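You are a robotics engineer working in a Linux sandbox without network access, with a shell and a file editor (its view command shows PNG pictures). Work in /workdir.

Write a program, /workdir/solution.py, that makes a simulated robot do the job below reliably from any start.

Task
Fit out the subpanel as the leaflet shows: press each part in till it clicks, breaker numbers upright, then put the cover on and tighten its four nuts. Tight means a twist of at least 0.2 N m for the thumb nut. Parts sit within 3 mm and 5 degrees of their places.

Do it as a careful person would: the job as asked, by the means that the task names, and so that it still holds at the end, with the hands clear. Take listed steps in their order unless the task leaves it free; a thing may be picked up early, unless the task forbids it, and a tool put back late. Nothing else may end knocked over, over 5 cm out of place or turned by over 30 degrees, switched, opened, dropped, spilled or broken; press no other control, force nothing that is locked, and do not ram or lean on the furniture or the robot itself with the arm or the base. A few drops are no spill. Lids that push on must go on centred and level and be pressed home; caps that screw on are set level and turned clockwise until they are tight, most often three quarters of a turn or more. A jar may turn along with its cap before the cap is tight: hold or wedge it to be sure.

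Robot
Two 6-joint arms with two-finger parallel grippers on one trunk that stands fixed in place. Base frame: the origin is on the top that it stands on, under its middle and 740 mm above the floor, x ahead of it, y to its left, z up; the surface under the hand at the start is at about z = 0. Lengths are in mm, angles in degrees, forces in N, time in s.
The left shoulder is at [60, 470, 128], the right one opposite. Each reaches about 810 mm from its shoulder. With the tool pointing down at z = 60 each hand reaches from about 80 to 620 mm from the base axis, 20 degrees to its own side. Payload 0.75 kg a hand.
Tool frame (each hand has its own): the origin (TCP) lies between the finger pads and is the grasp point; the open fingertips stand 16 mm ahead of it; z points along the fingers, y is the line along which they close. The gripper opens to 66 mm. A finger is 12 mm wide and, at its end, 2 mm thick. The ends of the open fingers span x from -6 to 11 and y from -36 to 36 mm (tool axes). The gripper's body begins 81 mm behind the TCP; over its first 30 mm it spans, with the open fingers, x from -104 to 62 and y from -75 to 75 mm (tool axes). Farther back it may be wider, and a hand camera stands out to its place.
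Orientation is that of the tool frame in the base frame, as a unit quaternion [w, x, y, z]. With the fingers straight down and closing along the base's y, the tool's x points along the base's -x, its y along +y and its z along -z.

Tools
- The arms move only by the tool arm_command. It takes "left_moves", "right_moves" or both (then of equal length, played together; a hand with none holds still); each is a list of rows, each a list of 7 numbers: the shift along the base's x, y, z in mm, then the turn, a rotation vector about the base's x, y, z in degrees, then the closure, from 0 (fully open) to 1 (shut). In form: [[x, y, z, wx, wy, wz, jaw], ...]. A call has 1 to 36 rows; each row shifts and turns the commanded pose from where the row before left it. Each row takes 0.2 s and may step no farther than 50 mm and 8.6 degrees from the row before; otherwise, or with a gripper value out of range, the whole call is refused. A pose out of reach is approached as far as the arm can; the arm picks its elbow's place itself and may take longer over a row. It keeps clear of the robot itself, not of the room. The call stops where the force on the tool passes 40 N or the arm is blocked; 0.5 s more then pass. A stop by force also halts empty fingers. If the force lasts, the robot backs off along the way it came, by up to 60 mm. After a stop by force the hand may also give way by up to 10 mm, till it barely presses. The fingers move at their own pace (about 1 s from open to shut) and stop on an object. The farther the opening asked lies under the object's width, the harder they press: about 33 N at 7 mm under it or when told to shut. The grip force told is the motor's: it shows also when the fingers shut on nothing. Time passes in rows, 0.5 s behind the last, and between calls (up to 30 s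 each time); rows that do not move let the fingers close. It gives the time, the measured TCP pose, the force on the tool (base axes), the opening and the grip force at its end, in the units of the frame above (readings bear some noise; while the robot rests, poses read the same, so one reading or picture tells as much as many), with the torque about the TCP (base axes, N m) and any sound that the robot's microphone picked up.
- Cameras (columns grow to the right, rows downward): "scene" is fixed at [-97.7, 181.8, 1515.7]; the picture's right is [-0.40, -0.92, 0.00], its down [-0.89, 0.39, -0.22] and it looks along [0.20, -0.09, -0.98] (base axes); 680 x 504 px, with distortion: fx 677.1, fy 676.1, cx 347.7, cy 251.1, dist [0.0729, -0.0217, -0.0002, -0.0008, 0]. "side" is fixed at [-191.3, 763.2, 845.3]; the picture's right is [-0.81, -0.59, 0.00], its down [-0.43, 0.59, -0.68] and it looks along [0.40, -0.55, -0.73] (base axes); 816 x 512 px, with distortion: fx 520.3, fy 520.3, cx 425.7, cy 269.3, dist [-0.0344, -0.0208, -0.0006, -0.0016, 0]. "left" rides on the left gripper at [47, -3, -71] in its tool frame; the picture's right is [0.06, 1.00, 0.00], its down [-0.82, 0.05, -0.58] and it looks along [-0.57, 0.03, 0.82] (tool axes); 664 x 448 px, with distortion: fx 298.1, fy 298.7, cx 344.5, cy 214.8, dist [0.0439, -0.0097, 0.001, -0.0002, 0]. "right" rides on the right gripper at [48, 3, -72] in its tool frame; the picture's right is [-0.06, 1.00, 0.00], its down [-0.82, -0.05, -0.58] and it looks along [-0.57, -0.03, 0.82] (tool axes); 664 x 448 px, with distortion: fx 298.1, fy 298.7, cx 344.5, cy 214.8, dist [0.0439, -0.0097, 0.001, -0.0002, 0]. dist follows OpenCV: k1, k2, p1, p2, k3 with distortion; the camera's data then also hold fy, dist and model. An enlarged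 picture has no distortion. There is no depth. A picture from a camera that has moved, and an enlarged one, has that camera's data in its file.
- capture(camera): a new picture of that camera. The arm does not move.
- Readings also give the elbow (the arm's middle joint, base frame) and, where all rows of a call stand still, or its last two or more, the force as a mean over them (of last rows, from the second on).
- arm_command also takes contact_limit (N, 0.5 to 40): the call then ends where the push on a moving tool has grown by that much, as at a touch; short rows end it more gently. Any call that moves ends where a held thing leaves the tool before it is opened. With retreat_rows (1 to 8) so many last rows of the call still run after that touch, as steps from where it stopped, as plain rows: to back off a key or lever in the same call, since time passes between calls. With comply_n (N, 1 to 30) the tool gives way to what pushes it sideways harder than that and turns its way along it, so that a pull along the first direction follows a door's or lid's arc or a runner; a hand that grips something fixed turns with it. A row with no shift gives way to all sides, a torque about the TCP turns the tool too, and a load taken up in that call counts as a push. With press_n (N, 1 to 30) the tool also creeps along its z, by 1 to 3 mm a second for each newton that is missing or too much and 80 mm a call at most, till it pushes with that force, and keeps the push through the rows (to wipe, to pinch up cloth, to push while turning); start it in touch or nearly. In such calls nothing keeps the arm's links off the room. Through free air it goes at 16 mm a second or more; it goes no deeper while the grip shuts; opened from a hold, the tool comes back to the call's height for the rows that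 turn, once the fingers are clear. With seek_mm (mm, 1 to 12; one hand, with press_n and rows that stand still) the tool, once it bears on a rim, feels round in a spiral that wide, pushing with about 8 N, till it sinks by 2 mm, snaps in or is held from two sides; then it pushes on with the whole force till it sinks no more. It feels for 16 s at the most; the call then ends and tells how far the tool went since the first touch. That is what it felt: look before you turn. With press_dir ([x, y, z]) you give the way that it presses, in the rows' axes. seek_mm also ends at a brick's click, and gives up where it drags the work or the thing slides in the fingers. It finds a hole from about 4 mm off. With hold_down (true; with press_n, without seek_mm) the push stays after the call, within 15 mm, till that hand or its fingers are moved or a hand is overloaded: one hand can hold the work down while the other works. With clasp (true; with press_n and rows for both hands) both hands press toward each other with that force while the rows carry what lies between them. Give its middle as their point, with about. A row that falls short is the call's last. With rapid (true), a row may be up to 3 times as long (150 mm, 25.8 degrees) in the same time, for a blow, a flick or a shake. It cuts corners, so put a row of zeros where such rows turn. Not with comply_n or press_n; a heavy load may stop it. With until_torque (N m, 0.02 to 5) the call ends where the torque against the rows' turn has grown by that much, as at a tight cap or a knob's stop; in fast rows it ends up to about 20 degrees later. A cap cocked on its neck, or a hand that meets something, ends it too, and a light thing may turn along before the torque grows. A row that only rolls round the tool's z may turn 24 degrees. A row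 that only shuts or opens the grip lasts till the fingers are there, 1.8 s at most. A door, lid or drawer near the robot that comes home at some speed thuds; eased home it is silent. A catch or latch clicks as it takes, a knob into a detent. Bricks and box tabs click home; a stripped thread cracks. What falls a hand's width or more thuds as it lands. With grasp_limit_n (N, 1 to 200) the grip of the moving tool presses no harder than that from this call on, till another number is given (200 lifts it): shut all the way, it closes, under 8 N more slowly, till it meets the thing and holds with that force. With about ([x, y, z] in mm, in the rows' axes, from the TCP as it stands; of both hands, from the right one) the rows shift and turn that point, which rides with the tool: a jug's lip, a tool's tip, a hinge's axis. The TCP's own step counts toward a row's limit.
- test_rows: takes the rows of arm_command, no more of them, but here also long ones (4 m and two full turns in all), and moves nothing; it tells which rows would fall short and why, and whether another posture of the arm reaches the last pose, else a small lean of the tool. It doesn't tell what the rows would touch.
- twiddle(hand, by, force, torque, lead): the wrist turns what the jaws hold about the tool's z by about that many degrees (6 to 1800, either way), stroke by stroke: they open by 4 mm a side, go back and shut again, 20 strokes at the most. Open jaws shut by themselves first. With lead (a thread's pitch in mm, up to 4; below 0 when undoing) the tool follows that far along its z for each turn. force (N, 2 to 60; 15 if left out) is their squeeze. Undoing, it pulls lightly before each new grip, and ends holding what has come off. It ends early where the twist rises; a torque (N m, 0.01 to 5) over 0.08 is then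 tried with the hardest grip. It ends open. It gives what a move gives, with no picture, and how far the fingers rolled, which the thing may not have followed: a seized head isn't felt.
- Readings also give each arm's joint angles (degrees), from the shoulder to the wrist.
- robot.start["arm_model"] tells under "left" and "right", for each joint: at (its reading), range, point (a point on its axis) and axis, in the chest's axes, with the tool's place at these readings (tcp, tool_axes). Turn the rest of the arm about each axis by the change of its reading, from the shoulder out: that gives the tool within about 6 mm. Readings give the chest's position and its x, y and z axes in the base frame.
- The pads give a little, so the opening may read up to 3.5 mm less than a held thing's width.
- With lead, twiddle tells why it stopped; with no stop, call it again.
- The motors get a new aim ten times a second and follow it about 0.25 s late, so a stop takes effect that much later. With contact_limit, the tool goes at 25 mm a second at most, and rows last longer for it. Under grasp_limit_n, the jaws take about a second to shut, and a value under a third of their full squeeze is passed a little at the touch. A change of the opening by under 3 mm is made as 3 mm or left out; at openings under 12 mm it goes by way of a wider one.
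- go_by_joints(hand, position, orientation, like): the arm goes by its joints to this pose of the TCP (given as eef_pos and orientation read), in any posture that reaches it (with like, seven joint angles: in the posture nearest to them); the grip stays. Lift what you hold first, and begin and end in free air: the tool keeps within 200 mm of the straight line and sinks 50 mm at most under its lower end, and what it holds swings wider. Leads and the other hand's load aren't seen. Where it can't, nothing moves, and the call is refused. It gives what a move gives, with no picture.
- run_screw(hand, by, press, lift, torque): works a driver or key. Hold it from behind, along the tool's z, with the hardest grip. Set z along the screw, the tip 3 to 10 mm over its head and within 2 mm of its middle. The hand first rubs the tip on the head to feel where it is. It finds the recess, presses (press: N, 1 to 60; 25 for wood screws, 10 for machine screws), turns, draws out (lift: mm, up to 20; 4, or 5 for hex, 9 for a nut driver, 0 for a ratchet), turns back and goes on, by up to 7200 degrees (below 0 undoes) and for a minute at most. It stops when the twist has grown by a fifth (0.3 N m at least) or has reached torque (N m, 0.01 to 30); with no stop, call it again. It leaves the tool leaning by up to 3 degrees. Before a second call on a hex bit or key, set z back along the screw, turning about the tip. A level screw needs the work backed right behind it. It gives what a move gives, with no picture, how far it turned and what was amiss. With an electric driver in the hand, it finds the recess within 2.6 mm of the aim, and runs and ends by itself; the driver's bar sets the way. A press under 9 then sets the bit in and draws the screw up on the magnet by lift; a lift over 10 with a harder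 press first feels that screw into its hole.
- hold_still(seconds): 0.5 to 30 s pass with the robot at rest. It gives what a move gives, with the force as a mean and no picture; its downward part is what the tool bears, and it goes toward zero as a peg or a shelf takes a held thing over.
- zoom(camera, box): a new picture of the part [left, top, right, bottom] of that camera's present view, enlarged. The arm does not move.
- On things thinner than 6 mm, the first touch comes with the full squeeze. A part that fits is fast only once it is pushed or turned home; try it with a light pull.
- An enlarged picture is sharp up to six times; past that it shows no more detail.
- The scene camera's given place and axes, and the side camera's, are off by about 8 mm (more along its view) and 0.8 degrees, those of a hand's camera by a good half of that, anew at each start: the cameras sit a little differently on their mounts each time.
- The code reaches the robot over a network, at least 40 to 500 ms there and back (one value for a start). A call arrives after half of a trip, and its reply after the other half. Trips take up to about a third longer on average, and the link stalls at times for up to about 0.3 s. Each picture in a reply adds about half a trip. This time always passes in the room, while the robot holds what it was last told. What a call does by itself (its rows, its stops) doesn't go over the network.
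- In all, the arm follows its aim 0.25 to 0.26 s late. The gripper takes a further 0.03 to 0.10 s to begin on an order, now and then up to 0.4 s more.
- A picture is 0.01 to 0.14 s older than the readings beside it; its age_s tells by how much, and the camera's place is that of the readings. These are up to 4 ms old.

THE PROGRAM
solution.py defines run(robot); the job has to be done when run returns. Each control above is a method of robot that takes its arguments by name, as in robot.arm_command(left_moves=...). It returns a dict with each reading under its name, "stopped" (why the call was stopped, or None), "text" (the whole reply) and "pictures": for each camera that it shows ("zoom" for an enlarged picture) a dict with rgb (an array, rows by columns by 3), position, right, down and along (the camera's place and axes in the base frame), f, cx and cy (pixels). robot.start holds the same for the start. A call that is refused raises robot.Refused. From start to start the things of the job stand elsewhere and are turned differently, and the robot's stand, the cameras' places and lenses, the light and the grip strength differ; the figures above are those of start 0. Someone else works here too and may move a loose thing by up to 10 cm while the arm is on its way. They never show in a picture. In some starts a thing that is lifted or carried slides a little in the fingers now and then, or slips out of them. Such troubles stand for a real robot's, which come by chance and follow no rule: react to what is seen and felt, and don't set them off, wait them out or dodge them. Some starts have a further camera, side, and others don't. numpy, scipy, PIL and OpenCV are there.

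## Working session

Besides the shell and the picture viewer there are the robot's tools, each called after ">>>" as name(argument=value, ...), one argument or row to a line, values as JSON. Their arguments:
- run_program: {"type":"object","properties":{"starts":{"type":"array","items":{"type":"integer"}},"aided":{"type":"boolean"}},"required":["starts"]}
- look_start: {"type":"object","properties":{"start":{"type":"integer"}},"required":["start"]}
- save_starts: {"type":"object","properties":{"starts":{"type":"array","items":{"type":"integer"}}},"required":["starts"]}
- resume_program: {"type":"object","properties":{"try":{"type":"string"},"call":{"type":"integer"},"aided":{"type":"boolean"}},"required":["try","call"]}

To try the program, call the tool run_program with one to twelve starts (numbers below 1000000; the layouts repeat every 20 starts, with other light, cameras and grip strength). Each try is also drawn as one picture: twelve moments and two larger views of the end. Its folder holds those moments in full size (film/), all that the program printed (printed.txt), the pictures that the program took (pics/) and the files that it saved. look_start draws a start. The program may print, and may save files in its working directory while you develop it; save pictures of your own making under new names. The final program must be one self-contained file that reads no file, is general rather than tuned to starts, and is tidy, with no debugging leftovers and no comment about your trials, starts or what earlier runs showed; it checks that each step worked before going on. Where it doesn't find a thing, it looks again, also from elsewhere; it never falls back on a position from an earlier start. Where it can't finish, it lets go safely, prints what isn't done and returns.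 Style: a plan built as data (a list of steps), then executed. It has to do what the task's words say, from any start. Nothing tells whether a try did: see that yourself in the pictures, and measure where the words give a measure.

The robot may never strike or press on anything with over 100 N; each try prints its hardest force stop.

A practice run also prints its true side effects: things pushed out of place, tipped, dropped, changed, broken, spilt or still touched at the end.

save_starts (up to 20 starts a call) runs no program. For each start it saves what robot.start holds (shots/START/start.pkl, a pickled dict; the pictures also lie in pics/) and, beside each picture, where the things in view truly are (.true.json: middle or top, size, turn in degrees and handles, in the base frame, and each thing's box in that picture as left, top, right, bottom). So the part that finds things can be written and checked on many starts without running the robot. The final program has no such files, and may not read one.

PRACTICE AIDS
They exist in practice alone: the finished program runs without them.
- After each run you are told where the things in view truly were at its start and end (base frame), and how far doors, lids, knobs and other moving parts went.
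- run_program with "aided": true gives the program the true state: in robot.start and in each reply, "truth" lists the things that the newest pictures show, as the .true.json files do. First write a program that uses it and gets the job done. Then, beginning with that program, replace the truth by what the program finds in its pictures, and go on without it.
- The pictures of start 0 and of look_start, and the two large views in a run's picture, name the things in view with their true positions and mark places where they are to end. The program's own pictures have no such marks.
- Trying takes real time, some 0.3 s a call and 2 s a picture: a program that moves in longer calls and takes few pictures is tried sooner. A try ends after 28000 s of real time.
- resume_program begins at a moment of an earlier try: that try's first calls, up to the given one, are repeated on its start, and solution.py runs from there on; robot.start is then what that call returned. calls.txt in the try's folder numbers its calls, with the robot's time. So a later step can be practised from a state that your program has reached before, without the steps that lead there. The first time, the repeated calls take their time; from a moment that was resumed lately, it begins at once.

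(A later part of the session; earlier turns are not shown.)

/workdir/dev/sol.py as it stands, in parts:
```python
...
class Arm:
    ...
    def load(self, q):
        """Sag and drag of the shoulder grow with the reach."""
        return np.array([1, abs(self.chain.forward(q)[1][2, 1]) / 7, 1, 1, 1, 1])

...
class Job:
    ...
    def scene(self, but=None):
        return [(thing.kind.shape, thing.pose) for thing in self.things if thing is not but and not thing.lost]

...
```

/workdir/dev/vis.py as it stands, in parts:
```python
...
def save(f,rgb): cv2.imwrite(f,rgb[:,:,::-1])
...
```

View /workdir/runs/048_start111/film.png

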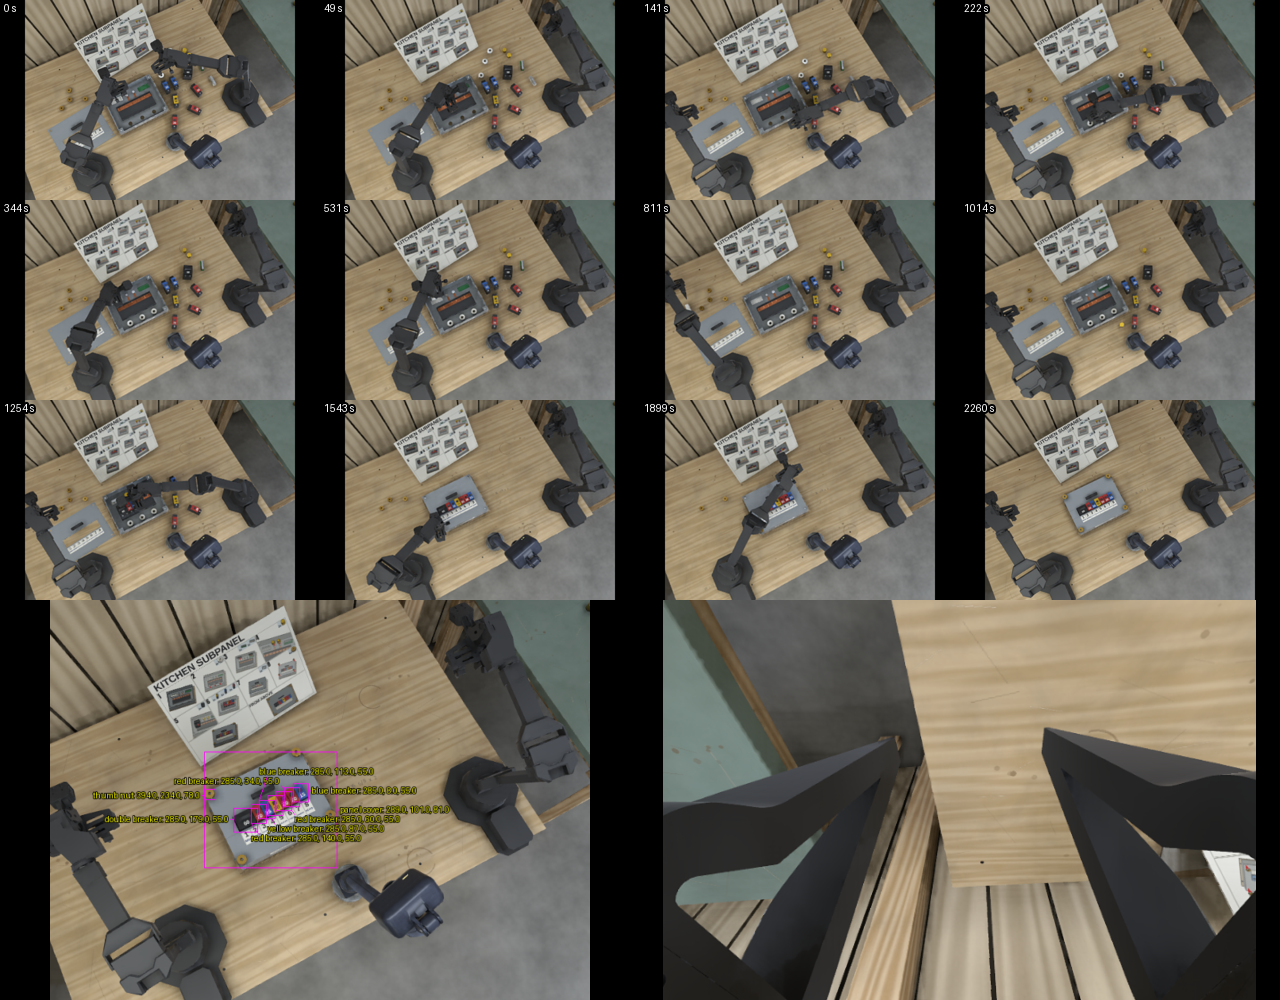

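```bash
cd /workdir && cat runs/048_start111/printed.txt | head -40; echo; tail -120 runs/048_start111/calls.txt | cut -c1-170; ls runs/048_start111/pics | tail -12
```

```text
neutral bar: the neutral bar has slid too far in the fingers
while letting go: the left arm can't reach [103. 136.  49.]
while letting go: the left arm can't reach [103. 136.  49.]
while letting go: the left arm can't reach [103. 136.  49.]
neutral bar: the neutral bar is not where it was
while letting go: the left arm can't reach [103. 136.  49.]
while letting go: the left arm can't reach [103. 136.  49.]
while letting go: the left arm can't reach [103. 136.  49.]
neutral bar: the fingers missed the neutral bar
neutral bar: the fingers can't get at the neutral bar
neutral bar: the neutral bar is not where it was
thumb nut 1: the thumb nut does not get tight
thumb nut 1: the thumb nut does not get tight
thumb nut 1: the thumb nut does not get tight
The subpanel is fitted out and closed.

1155 2039.1 s arm_command
1156 2039.2 s capture
1157 2040.4 s arm_command
1158 2043.8 s arm_command
1159 2044.8 s arm_command
1160 2048.3 s arm_command
1161 2048.4 s capture
1162 2049.9 s arm_command
1163 2053.3 s arm_command
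1164 2054.3 s arm_command
1165 2057.7 s arm_command
1166 2057.8 s capture
1167 2059.2 s arm_command
1168 2062.7 s arm_command
1169 2063.7 s arm_command
1170 2067.1 s arm_command
1171 2067.2 s capture
1172 2068.5 s arm_command
1173 2071.9 s arm_command
1174 2072.9 s arm_command
1175 2076.4 s arm_command
1176 2076.4 s capture
1177 2078.0 s arm_command
1178 2081.5 s arm_command
1179 2082.5 s arm_command
1180 2085.9 s arm_command
1181 2086.0 s capture
1182 2087.7 s arm_command
1183 2093.3 s arm_command
1184 2094.3 s arm_command
1185 2095.8 s arm_command
1186 2096.7 s go_by_joints
1187 2101.7 s arm_command
1188 2101.7 s capture
1189 2103.9 s arm_command
1190 2105.1 s arm_command
1191 2107.1 s arm_command
1192 2108.1 s arm_command
1193 2109.7 s arm_command
1194 2110.4 s go_by_joints
1195 2110.5 s capture
1196 2111.9 s arm_command
1197 2116.2 s arm_command
1198 2117.1 s go_by_joints
1199 2117.2 s capture
1200 2118.7 s arm_command
1201 2120.1 s arm_command
1202 2121.3 s arm_command
1203 2121.4 s capture
1204 2129.2 s arm_command
1205 2129.2 s capture
1206 2130.9 s arm_command
1207 2132.6 s arm_command
1208 2134.4 s arm_command
1209 2136.0 s arm_command
1210 2137.6 s arm_command
1211 2139.8 s arm_command
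1212 2142.4 s arm_command
1213 2144.2 s arm_command
1214 2146.0 s arm_command
1215 2147.2 s arm_command
1216 2151.1 s arm_command
1217 2151.1 s capture
1218 2152.3 s arm_command
1219 2156.0 s arm_command
1220 2157.0 s arm_command
1221 2160.6 s arm_command
1222 2160.7 s capture
1223 2162.1 s arm_command
1224 2165.8 s arm_command
1225 2166.8 s arm_command
1226 2170.4 s arm_command
1227 2170.5 s capture
1228 2171.7 s arm_command
1229 2175.3 s arm_command
1230 2176.3 s arm_command
1231 2180.0 s arm_command
1232 2180.0 s capture
1233 2181.1 s arm_command
1234 2182.2 s arm_command
1235 2185.9 s arm_command
1236 2186.9 s arm_command
1237 2190.5 s arm_command
1238 2190.6 s capture
1239 2191.7 s arm_command
1240 2193.1 s arm_command
1241 2196.8 s arm_command
1242 2197.8 s arm_command
1243 2201.4 s arm_command
1244 2201.5 s capture
1245 2202.8 s arm_command
1246 2210.7 s arm_command
1247 2211.5 s arm_command
1248 2212.4 s arm_command
1249 2216.1 s arm_command
1250 2216.2 s capture
1251 2217.6 s arm_command
1252 2225.6 s arm_command
1253 2226.4 s arm_command
1254 2227.3 s arm_command
1255 2231.0 s arm_command
1256 2231.1 s capture
1257 2232.5 s arm_command
1258 2236.4 s arm_command
1259 2237.4 s arm_command
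1260 2239.0 s arm_command
1261 2239.8 s go_by_joints
1262 2243.6 s arm_command
1263 2243.7 s capture
1264 2245.9 s arm_command
1265 2246.7 s arm_command
1266 2247.7 s arm_command
1267 2249.6 s arm_command
1268 2250.5 s arm_command
1269 2252.1 s arm_command
1270 2252.9 s go_by_joints
1271 2253.0 s capture
1272 2254.4 s arm_command
1273 2259.2 s arm_command
1274 2259.9 s arm_command
968_left.json
968_left.png
975_left.json
975_left.png
980_left.json
980_left.png
988_left.json
988_left.png
995_left.json
995_left.png
997_left.json
997_left.png
```

```bash
cd /workdir && python - <<'E'
from PIL import Image
import glob
for s in range(110,120):
    f=sorted(glob.glob(f'runs/048_start{s}/film/*.png'))[-1]
    print(s,f,Image.open(f).size, sorted(glob.glob(f'runs/048_start{s}/pics/*.png'))[-3:])
E
grep -n "def tighten\|def screw\|def run_down\|does not get tight\|def check_nut\|TIGHT" solution.py
```

```text
110 runs/048_start110/film/11_1869s.png (640, 400) ['runs/048_start110/pics/859_left.png', 'runs/048_start110/pics/866_left.png', 'runs/048_start110/pics/875_left.png']
111 runs/048_start111/film/11_2260s.png (640, 400) ['runs/048_start111/pics/988_left.png', 'runs/048_start111/pics/995_left.png', 'runs/048_start111/pics/997_left.png']
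112 runs/048_start112/film/11_1563s.png (640, 400) ['runs/048_start112/pics/869_left.png', 'runs/048_start112/pics/880_left.png', 'runs/048_start112/pics/887_left.png']
113 runs/048_start113/film/11_1963s.png (640, 400) ['runs/048_start113/pics/960_left.png', 'runs/048_start113/pics/967_left.png', 'runs/048_start113/pics/974_left.png']
114 runs/048_start114/film/11_1509s.png (640, 400) ['runs/048_start114/pics/866_left.png', 'runs/048_start114/pics/874_left.png', 'runs/048_start114/pics/881_left.png']
115 runs/048_start115/film/11_1816s.png (640, 400) ['runs/048_start115/pics/978_left.png', 'runs/048_start115/pics/988_left.png', 'runs/048_start115/pics/997_left.png']
116 runs/048_start116/film/11_1812s.png (640, 400) ['runs/048_start116/pics/899_left.png', 'runs/048_start116/pics/911_left.png', 'runs/048_start116/pics/919_left.png']
117 runs/048_start117/film/11_2144s.png (640, 400) ['runs/048_start117/pics/966_left.png', 'runs/048_start117/pics/973_left.png', 'runs/048_start117/pics/981_left.png']
118 runs/048_start118/film/11_1774s.png (640, 400) ['runs/048_start118/pics/973_left.png', 'runs/048_start118/pics/980_left.png', 'runs/048_start118/pics/988_left.png']
119 runs/048_start119/film/11_2067s.png (640, 400) ['runs/048_start119/pics/986_left.png', 'runs/048_start119/pics/991_left.png', 'runs/048_start119/pics/993_left.png']
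1453:TIGHT = 0.27  # N m
2034:    def screw_on(self, step):
2063:            stopped = self.swing(load, seat, high, high - stroke, height, sink, height < 2, free=False, until_torque=TIGHT)
2073:        raise Failed("the thumb nut does not get tight")
```

```bash
cd /workdir && sed -n 1440,1475p solution.py; echo ...; sed -n 1925,2120p solution.py
```

```text
            hops = next(filter(None, hops), [])
        else:
            hops = [(ways.thing, pair) for ways in candidates for arm, tilt in finishers(size)
                    if (pair := ways.carry(arm, ways.thing.pose, goal, tilt))]
        if hops:
            thing, pair = min(hops, key=lambda hop: cost_of(hop[1]))
            return thing, *pair, not by_table
    return None


# ---------------------------------------------------------------- the job

CRUISE = 185.0
TIGHT = 0.27  # N m
STOCK = {COVER: 1, LEAFLET: 1, DOUBLE_BREAKER: 1, RED_BREAKER: 3, BLUE_BREAKER: 2, YELLOW_BREAKER: 1,
         GROUND_BAR: 1, BUSHING: 3, LUG_COVER: 2, NEUTRAL_BAR: 1, NUT: 4}
VIEWPOINTS = [(-20, 60, 210, -30, (0, 0)), (-60, 110, 140, -80, (0, 8)), (20, 100, 130, -130, (10, 0)),
              (10, 60, 150, -175, (-10, -8)), (-20, 30, 130, -90, (-12, 0)), (-70, 60, 135, -20, (10, 10)),
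              (-10, 30, 140, 30, (0, -10))]  # over the panel, for the left hand: x, y, z, turn, lean


@dataclass
class Load:
    """A thing in a hand."""
    thing: Thing
    hold: Hold
    held: np.ndarray  # its pose in the tool's frame
    bias: np.ndarray = field(default_factory=lambda: np.eye(4))  # how far off the camera's fit of that pose lies
    score: float = 0.0  # of that fit
    aside: tuple = (0, 0)  # the offset from its seat that it is aimed at
    rims: list = field(default_factory=list)  # and those at which it did not go in

    @property
    def arm(self):
        return self.hold.arm

...
                break
            gain = np.clip(gain * newtons / max(arm.force[2], 1), 0.75, 1.15)
        slid_down = arm.tool[2, 3] < start - 4.5
        arm.push(0, point)
        return self.clicked(kind) or arm.clicks > clicks or slid_down

    def press_in(self, step):
        """Sets a part in and presses it with the fingers that hold it."""
        if step not in self.placed:
            load, seat = self.bring(step)
            for _ in range(2):
                if self.press(load.arm, load.point, (19, 28, 35), step.kind):
                    break
                self.back_out(load, seat)
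                self.lower_in(load, seat)
            self.release(step, load, seat)

    def lay_on(self, step):
        if step not in self.placed:
            self.release(step, *self.bring(step))

    def release(self, step, load, seat):
        self.leave(step, load, seat)
        load.arm.push(0, load.point)
        load.arm.grip(step.kind.width + 10)
        load.arm.rise(45, speed=15)

    def press_home(self, step):
        """Presses with the fingertips on the step's part and on its neighbours, as long as a click is missing."""
        covered, tips = any(other.kind is COVER for other in self.placed), pose((3.5, 0, TIP))
        apart = {other: np.linalg.norm(gap(step.seat, other.seat)[:2]) for other in self.placed
                 if other.kind.top and other.seat[2, 3] + other.kind.top > RIM * covered}
        near = sorted((other for other in apart if apart[other] < step.kind.shape.radius + 25), key=apart.get)
        for load in (self.placed[other] for other in near[:1] + near if not self.clicked(step.kind)):
            arm, kind = load.arm, load.thing.kind
            on_top = pose(load.thing.pose[:3, 3] + (0, 0, kind.top), (load.thing.pose @ load.hold.grasp)[:3, :3]) @ inv(tips)
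            self.use(arm)
            arm.travel(shifted(on_top, 0, 0, 16), 0 if np.linalg.norm(gap(arm.tool, on_top)[:2]) < 20 else CRUISE)
            arm.grip(kind.straddle)
            arm.slide(shifted(on_top, 0, 0, 9), speed=8)
            arm.settle(shifted(on_top, 0, 0, 8), (1.3, 1.3, 3, 3, 3, 5), tips[:3, 3], 3)
            arm.slide(shifted(on_top, 0, 0, -3), speed=4, free=False)
            self.press(arm, tips[:3, 3], (20, 30, 37, 44), step.kind)
            arm.rise(30, speed=15)
        if step.kind.top and not self.clicked(step.kind):
            self.take_back(step)
            raise Failed(f"the {step.kind.name} did not click")

    def take_back(self, step):
        """Counts a thing that has not taken in its place as loose again."""
        thing = self.placed.pop(step).thing
        thing.fitted, thing.lost = False, True

    # -------- nuts

    def free_spins(self, load, seat):
        """How far the hand can turn about the stud with its hold on the nut: clockwise and the other way."""
        ends, others = [], self.scene(load.thing) + self.frame
        for direction in (-10, 10):
            spin, roll = 0, load.arm.needed(seat @ load.hold.grasp)[5]
            while abs(spin) < 300:
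                tools = [seat @ level(0, 0, spin + direction, z) @ load.hold.grasp for z in (0, NUT.entry)]
                readings = [load.arm.joints(tool) for tool in tools]
                if any(q is None or abs(q[5]) > 160 or abs(q[5] - roll) > 40 for q in readings) \
                        or room(tools[0], NUT.width + 12, others, False) < 3:
                    break
                spin, roll = spin + direction, readings[0][5]
            ends.append(spin)
        return ends

    def swing(self, load, seat, start, end, height, sink=0.0, slow=False, **options):
        """Turns the hand about the stud from one spin to another, with the nut at this height over its seat."""
        shares = np.linspace(0, 1, int(abs(end - start) / 20) + 2)[1:]
        path = [load.arm.needed(seat @ level(0, 0, start + s * (end - start), height - s * sink) @ load.hold.grasp)
                for s in shares]
        return load.arm.follow(path, 20, spin=7.8 if slow or load.hold.grasp[2, 2] > -0.999 else 22, **options)

    def nut_height(self, step):
        """Measures how far over its seat a nut on its stud is."""
        load = self.placed[step]
        arm, seat, picture, others = load.arm, load.thing.pose, load.arm.look(), self.scene(load.thing)
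        T, score = max((measure([picture], NUT, shifted(seat, 0, 0, height), (0.4, 0.4, 2, 0.1, 0.1, 0.01), others)
                        for height in (0.5, 3.5, 6.5)), key=lambda trial: trial[1])
        if score < 0.35:
            if arm.tool[2, 3] > (seat @ load.hold.grasp)[2, 3] + 20:
                self.take_back(step)
            raise Failed("the thumb nut does not show on its stud")
        return T[2, 3] - seat[2, 3]

    def start_nut(self, step):
        """Sets a nut on its stud and turns it till the thread holds it against a light pull."""
        load, seat = self.bring(step)
        arm = load.arm
        for _ in range(4):
            low = self.free_spins(load, seat)[0]
            arm.push(0, load.point)
            self.swing(load, seat, 0, low, load.pose[2, 3] - seat[2, 3], 1.5, free=False)
            seat, height = seat @ level(0, 0, low), load.pose[2, 3]
            arm.push(2, load.point, (0, 0, 1))
            if load.pose[2, 3] < height + 1.2:
                self.leave(step, load, seat)
                return arm.push(0, load.point)
            arm.rise(12, speed=8)
            seat = seat @ level(0, 0, self.free_spins(load, seat)[1] / 2)
            arm.travel(load.tool_for(seat, 0, 0, NUT.entry + 12), 0)
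            self.check_load(load)
            self.lower_in(load, seat)
        raise Failed("the thumb nut does not take the thread")

    def screw_on(self, step):
        """Runs a nut down stroke by stroke. It is tight once it is down and a further stroke soon meets the twist again."""
        at_nut = step not in self.placed
        if at_nut:
            self.start_nut(step)
        load = self.placed[step]
        arm, seat, height, stops = load.arm, load.thing.pose, 7.0, 0
        low, high = self.free_spins(load, seat)
        stroke = np.clip(high - low, 50, 270)
        for count in range(int(3600 / stroke)):
            if at_nut:
                arm.grip(NUT.width + 12)
                self.swing(load, seat, high - stroke if count else 0, high, height)
            else:
                above = seat @ level(0, 0, high, 28) @ load.hold.grasp
                self.use(arm)
                arm.jaw = NUT.width + 14
                arm.travel(above, 0 if np.linalg.norm(gap(arm.tool, above)[:2]) < 20 else CRUISE)
                arm.settle(above, (2, 2, 4, 3, 3, 9), (0, 0, TIP), 2)
            if not at_nut or count % round(270 / stroke) == 0:
                height = self.nut_height(step)
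            hold = seat @ level(0, 0, high, height) @ load.hold.grasp
            if not at_nut:
                arm.slide(hold, speed=8)
            arm.settle(hold, (2, 2, 2, 3, 3, 9), (0, 0, TIP), 2)
            arm.grip(0)
            if not -4 < arm.opening - NUT.width < 3:
                raise Failed("the fingers missed the thumb nut")
            sink = np.clip(height, 0, PITCH * stroke / 360)
            stopped = self.swing(load, seat, high, high - stroke, height, sink, height < 2, free=False, until_torque=TIGHT)
            turned = (20 - yaw_of(arm.tool @ inv(hold))) % 360 - 20
            height, at_nut, stops = height - sink, not stopped, stops + bool(stopped)
            if stopped:
                arm.grip(NUT.width + 14)
                arm.rise(28, speed=12)
                if "torque" in stopped and stops > 1 and turned < 70 and self.nut_height(step) < 2.5:
                    return arm.rise(30)
            if stops == 5:
                break
        raise Failed("the thumb nut does not get tight")


# ---------------------------------------------------------------- the plan

@dataclass(eq=False)
class Step:
    name: str
    action: object
    kind: Kind
    seat: np.ndarray  # in the panel's frame
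    beside: tuple = (0, 0)  # it comes down at this offset, clear of its neighbour


SINGLES = [RED_BREAKER, BLUE_BREAKER, YELLOW_BREAKER, RED_BREAKER, RED_BREAKER, BLUE_BREAKER]
PLAN = [
    *(Step(f"bushing {i + 1}", Job.press_in, BUSHING, level(*hole, z=5)) for i, hole in enumerate(HOLES)),
    Step("neutral bar", Job.press_in, NEUTRAL_BAR, level(76.2, 86.1, z=FLOOR)),
    Step("ground bar", Job.press_in, GROUND_BAR, level(76.2, -86.1, z=FLOOR)),
    *(Step(f"lug cover {i + 1}", Job.press_in, LUG_COVER, level(*lug, z=FLOOR)) for i, lug in enumerate(LUGS)),
    Step("main breaker in slots 1 and 2", Job.press_in, DOUBLE_BREAKER, level(-5, 3 * SLOT, z=19.5)),
    *(Step(f"{kind.name} in slot {i + 3}", Job.press_in, kind, level(-5, (1.5 - i) * SLOT, z=19.5), (0, -7))
      for i, kind in enumerate(SINGLES)),
    Step("cover", Job.lay_on, COVER, level(0, 0, z=RIM)),
    *(Step(f"thumb nut {i + 1}", Job.screw_on, NUT, level(*stud, z=71.7)) for i, stud in enumerate(STUDS)),
]


def attempt(job, name, action, tries):
    """Runs an action till it works, letting go safely whatever goes wrong; returns whether it worked."""
    for _ in range(tries):
        try:
            action()
            return True
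        except Exception as reason:
            print(f"{name}: {reason}")
            job.let_go()
    return False


def run(robot):
    job, undone = Job(robot), list(PLAN)
    if attempt(job, "getting ready", job.get_ready, 3):
        while undone and attempt(job, undone[0].name, lambda: job.carry_out(undone[0]), 7):
            undone.pop(0)
    for arm in job.arms:
        attempt(job, "taking the hands clear", lambda: job.park(arm), 2)
    print("Not done: " + ", ".join(step.name for step in undone) if undone else "The subpanel is fitted out and closed.")
```

```bash
cd /workdir && python - <<'E'
from PIL import Image, ImageDraw
import glob
W=Image.new('RGB',(5*400,2*330))
for i,s in enumerate(range(110,120)):
    im=Image.open(f'runs/048_start{s}/film.png').convert('RGB')
    f=sorted(glob.glob(f'runs/048_start{s}/film/*.png'))[-1]
    im=Image.open(f).convert('RGB')
    im=im.resize((528,330)).crop((64,0,464,330))
    ImageDraw.Draw(im).text((4,4),str(s),fill='yellow')
    W.paste(im,((i%5)*400,(i//5)*330))
W.save('/tmp/ends048.png')
E
python - <<'E'
import glob,re
for s in range(110,120):
    fs=glob.glob(f'/workdir/runs/048_start{s}/pics/*scene.png')
    fs.sort(key=lambda f:int(f.split('/')[-1].split('_')[0]))
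    print(s,len(fs),fs[-2:])
E
```

```text
110 3 ['/workdir/runs/048_start110/pics/014_scene.png', '/workdir/runs/048_start110/pics/256_scene.png']
111 6 ['/workdir/runs/048_start111/pics/385_scene.png', '/workdir/runs/048_start111/pics/415_scene.png']
112 3 ['/workdir/runs/048_start112/pics/014_scene.png', '/workdir/runs/048_start112/pics/480_scene.png']
113 4 ['/workdir/runs/048_start113/pics/143_scene.png', '/workdir/runs/048_start113/pics/839_scene.png']
114 3 ['/workdir/runs/048_start114/pics/014_scene.png', '/workdir/runs/048_start114/pics/173_scene.png']
115 5 ['/workdir/runs/048_start115/pics/659_scene.png', '/workdir/runs/048_start115/pics/720_scene.png']
116 3 ['/workdir/runs/048_start116/pics/014_scene.png', '/workdir/runs/048_start116/pics/106_scene.png']
117 4 ['/workdir/runs/048_start117/pics/436_scene.png', '/workdir/runs/048_start117/pics/511_scene.png']
118 4 ['/workdir/runs/048_start118/pics/380_scene.png', '/workdir/runs/048_start118/pics/413_scene.png']
119 5 ['/workdir/runs/048_start119/pics/727_scene.png', '/workdir/runs/048_start119/pics/761_scene.png']
```

View /tmp/ends048.png

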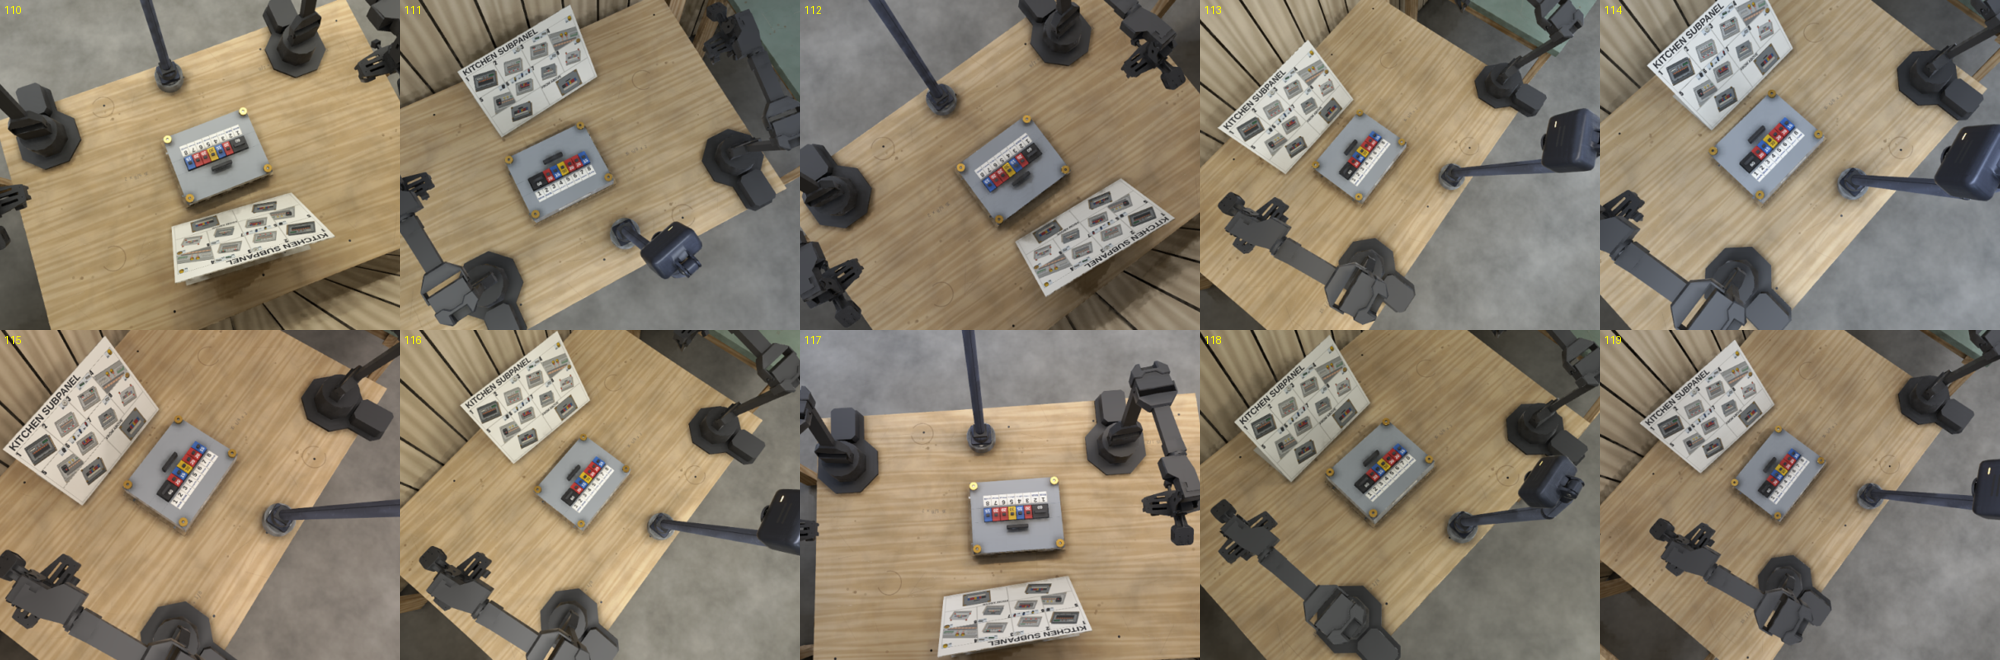

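```bash
cd /workdir && python - <<'E'
import glob,json
fs=glob.glob('runs/048_start111/pics/*left.json')
fs.sort(key=lambda f:int(f.split('/')[-1].split('_')[0]))
t={int(l.split()[0]):l.split()[1] for l in open('runs/048_start111/calls.txt') if l.split() and l.split()[0].isdigit()}
for f in fs:
    n=int(f.split('/')[-1].split('_')[0])
    if n>770:
        j=json.load(open(f)); print(n,t.get(n),[round(x) for x in j['position']],[round(x,2) for x in j['along']])
E
```

```text
813 1510.4 [318, 487, 188] [0.16, -0.57, -0.8]
817 1516.2 [321, 487, 91] [0.15, -0.57, -0.81]
819 1520.7 [322, 142, 188] [0.07, -0.59, -0.8]
831 1543.5 [498, 404, 193] [0.61, -0.06, -0.79]
835 1549.9 [502, 406, 89] [0.6, -0.05, -0.8]
837 1555.3 [152, 265, 192] [0.34, -0.5, -0.8]
850 1568.8 [175, 183, 169] [0.06, 0.54, -0.84]
855 1573.5 [175, 183, 170] [0.06, 0.54, -0.84]
860 1579.0 [175, 183, 169] [0.06, 0.54, -0.84]
865 1583.0 [175, 183, 168] [0.05, 0.54, -0.84]
870 1589.8 [175, 183, 168] [0.05, 0.54, -0.84]
875 1595.3 [175, 184, 166] [0.05, 0.55, -0.84]
880 1601.3 [176, 184, 166] [0.05, 0.54, -0.84]
886 1607.7 [176, 184, 165] [0.05, 0.54, -0.84]
893 1615.1 [176, 184, 191] [0.05, 0.54, -0.84]
900 1622.8 [172, 183, 193] [0.1, 0.54, -0.84]
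902 1624.3 [176, 184, 191] [0.05, 0.54, -0.84]
909 1632.0 [173, 184, 191] [0.1, 0.54, -0.83]
911 1633.5 [175, 183, 190] [0.06, 0.54, -0.84]
918 1641.2 [172, 184, 192] [0.1, 0.54, -0.83]
920 1643.3 [175, 184, 190] [0.06, 0.54, -0.84]
927 1651.7 [171, 185, 192] [0.11, 0.54, -0.84]
932 1656.4 [176, 184, 191] [0.05, 0.54, -0.84]
940 1665.6 [175, 183, 189] [0.05, 0.54, -0.84]
947 1673.4 [170, 184, 191] [0.12, 0.54, -0.83]
949 1674.9 [175, 184, 190] [0.06, 0.54, -0.84]
956 1682.4 [170, 184, 192] [0.11, 0.54, -0.84]
958 1683.9 [174, 184, 190] [0.06, 0.54, -0.84]
966 1691.9 [171, 183, 191] [0.11, 0.54, -0.84]
968 1694.7 [175, 183, 191] [0.05, 0.54, -0.84]
975 1703.2 [170, 184, 192] [0.12, 0.54, -0.83]
980 1708.9 [175, 184, 191] [0.06, 0.54, -0.84]
988 1716.4 [176, 184, 190] [0.05, 0.54, -0.84]
995 1724.1 [170, 185, 192] [0.12, 0.54, -0.83]
997 1725.6 [176, 184, 190] [0.05, 0.54, -0.84]
1004 1733.1 [172, 184, 191] [0.11, 0.54, -0.83]
1006 1741.2 [174, 183, 190] [0.05, 0.54, -0.84]
1013 1747.7 [171, 183, 192] [0.11, 0.54, -0.84]
1015 1754.2 [175, 184, 189] [0.06, 0.54, -0.84]
1022 1767.2 [172, 185, 190] [0.11, 0.54, -0.83]
1027 1775.9 [176, 184, 191] [0.06, 0.54, -0.84]
1035 1793.2 [176, 184, 189] [0.05, 0.54, -0.84]
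1043 1812.8 [170, 184, 193] [0.12, 0.54, -0.84]
1045 1817.7 [175, 183, 190] [0.06, 0.54, -0.84]
1052 1833.3 [169, 183, 192] [0.13, 0.53, -0.84]
1054 1838.3 [175, 184, 190] [0.06, 0.54, -0.84]
1061 1854.1 [170, 184, 193] [0.13, 0.53, -0.84]
1065 1860.3 [399, 433, 171] [0.8, -0.11, -0.59]
1070 1874.2 [430, 431, 76] [0.8, -0.11, -0.59]
1072 1879.2 [354, 18, 178] [0.44, -0.67, -0.6]
1084 1905.1 [324, -43, 156] [0.78, 0.02, -0.62]
1094 1926.9 [324, -43, 151] [0.78, 0.02, -0.62]
1104 1951.5 [323, -43, 151] [0.78, 0.02, -0.62]
1113 1970.2 [324, -42, 150] [0.78, 0.03, -0.62]
1122 1984.0 [323, -42, 150] [0.78, 0.02, -0.62]
1131 1996.3 [324, -43, 148] [0.78, 0.03, -0.62]
1141 2012.1 [324, -42, 147] [0.78, 0.02, -0.62]
1150 2029.9 [324, -43, 147] [0.78, 0.03, -0.62]
1159 2044.8 [323, -43, 146] [0.78, 0.03, -0.62]
1168 2062.7 [323, -42, 146] [0.78, 0.02, -0.62]
1176 2076.4 [322, -40, 175] [0.79, -0.0, -0.62]
1183 2093.3 [325, -19, 175] [0.75, -0.25, -0.61]
1187 2101.7 [412, 355, 190] [0.58, -0.21, -0.79]
1191 2107.1 [416, 356, 90] [0.57, -0.21, -0.8]
1194 2110.4 [354, 259, 192] [0.46, -0.39, -0.8]
1206 2130.9 [404, 189, 171] [-0.18, 0.52, -0.84]
1211 2139.8 [404, 189, 170] [-0.18, 0.52, -0.84]
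1216 2151.1 [405, 189, 169] [-0.18, 0.51, -0.84]
1221 2160.6 [404, 189, 168] [-0.18, 0.51, -0.84]
1226 2170.4 [405, 189, 167] [-0.18, 0.51, -0.84]
1231 2180.0 [404, 188, 166] [-0.18, 0.52, -0.84]
1236 2186.9 [405, 188, 165] [-0.18, 0.52, -0.84]
1241 2196.8 [405, 188, 166] [-0.18, 0.52, -0.84]
1248 2212.4 [404, 189, 192] [-0.18, 0.51, -0.84]
1256 2231.1 [389, 187, 191] [0.05, 0.55, -0.83]
1260 2239.0 [420, 468, 190] [0.6, 0.12, -0.79]
1264 2245.9 [424, 472, 89] [0.59, 0.12, -0.8]
1266 2247.7 [164, 2, 190] [0.2, -0.56, -0.8]
1278 None [165, -82, 169] [0.2, 0.51, -0.84]
1283 None [166, -82, 167] [0.2, 0.51, -0.84]
1288 None [166, -82, 166] [0.19, 0.51, -0.84]
1293 None [165, -80, 165] [0.19, 0.52, -0.83]
1299 None [165, -81, 165] [0.19, 0.51, -0.84]
1305 None [165, -82, 166] [0.2, 0.51, -0.84]
1312 None [166, -83, 165] [0.19, 0.51, -0.84]
1318 None [164, -82, 165] [0.19, 0.51, -0.84]
1325 None [167, -82, 191] [0.19, 0.51, -0.84]
1333 None [150, -74, 186] [0.36, 0.42, -0.83]
```

```bash
cd /workdir && python - <<'E'
from PIL import Image, ImageDraw
ns=[850,893,932,980,1027,1061,1256,1333]
W=Image.new('RGB',(4*480,2*420))
for i,n in enumerate(ns):
    im=Image.open(f'runs/048_start111/pics/{n}_left.png').convert('RGB').crop((250,130,450,305)).resize((480,420),Image.LANCZOS)
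    ImageDraw.Draw(im).text((4,4),str(n),fill='yellow')
    W.paste(im,((i%4)*480,(i//4)*420))
W.save('/tmp/nut111.png')
E
cat dev/stub_whole.py | head -60
```

```text
import sys; sys.path.insert(0,'/workdir/dev')
import main, drops
def run(robot):
    main.TRIES[0]=7; main.fresh(robot)
```

View /tmp/nut111.png

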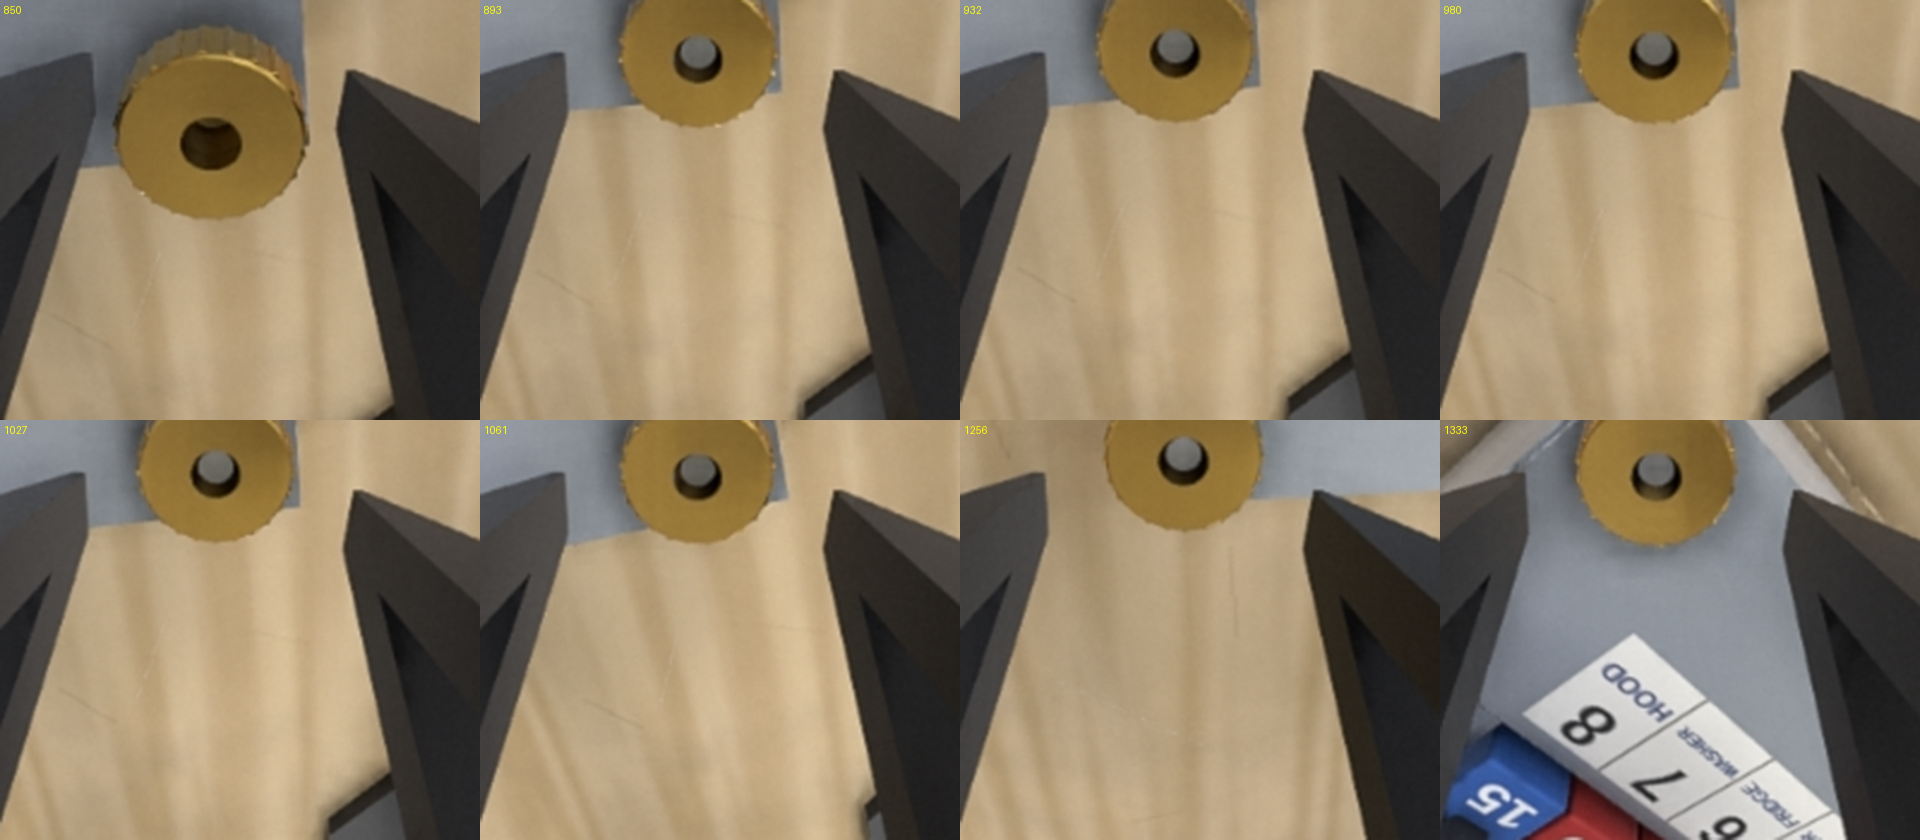

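```bash
cd /workdir && for s in $(seq 110 119); do echo "== $s $(cmp -s solution.py runs/048_start$s/solution.py && echo same-file)"; grep -v '^$' runs/048_start$s/printed.txt | cut -c1-130 | uniq -c; done; echo; grep -n "^import\|^from" solution.py; grep -n -i "open(\|np\.load\|imread\|imwrite\|pickle\|truth\|\.save(\|/workdir\|TODO\|debug" solution.py; python -m py_compile solution.py && echo compiles
```

```text
== 110 same-file
      1 lug cover 1: the fingers missed the lug cover
      1 The subpanel is fitted out and closed.
== 111 same-file
      1 neutral bar: the neutral bar has slid too far in the fingers
      3 while letting go: the left arm can't reach [103. 136.  49.]
      1 neutral bar: the neutral bar is not where it was
      3 while letting go: the left arm can't reach [103. 136.  49.]
      1 neutral bar: the fingers missed the neutral bar
      1 neutral bar: the fingers can't get at the neutral bar
      1 neutral bar: the neutral bar is not where it was
      3 thumb nut 1: the thumb nut does not get tight
      1 The subpanel is fitted out and closed.
== 112 same-file
      1 cover: the fingers missed the cover
      1 The subpanel is fitted out and closed.
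== 113 same-file
      1 bushing 2: the fingers missed the bushing
      1 thumb nut 4: the left hand lost what it held
      1 The subpanel is fitted out and closed.
== 114 same-file
      1 neutral bar: the fingers missed the neutral bar
      1 The subpanel is fitted out and closed.
== 115 same-file
      1 main breaker in slots 1 and 2: the right hand lost what it held
      2 thumb nut 2: the left hand lost what it held
      1 The subpanel is fitted out and closed.
== 116 same-file
      1 bushing 1: the left hand lost what it held
      1 The subpanel is fitted out and closed.
== 117 same-file
      1 red breaker in slot 6: the right hand lost what it held
      1 red breaker in slot 7: the right hand lost what it held
      1 The subpanel is fitted out and closed.
== 118 same-file
      1 blue breaker in slot 4: the right hand lost what it held
      1 blue breaker in slot 4: the fingers missed the blue breaker
      1 The subpanel is fitted out and closed.
== 119 same-file
      1 bushing 1: the fingers missed the bushing
      1 cover: the cover does not go into its place
      1 cover: the left hand lost what it held
      1 The subpanel is fitted out and closed.

10:from copy import copy
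11:from dataclasses import dataclass, field
12:from functools import cached_property, lru_cache
13:from itertools import islice, product
15:import cv2
16:import numpy as np
17:from scipy.optimize import least_squares
18:from scipy.spatial.transform import Rotation
compiles
```

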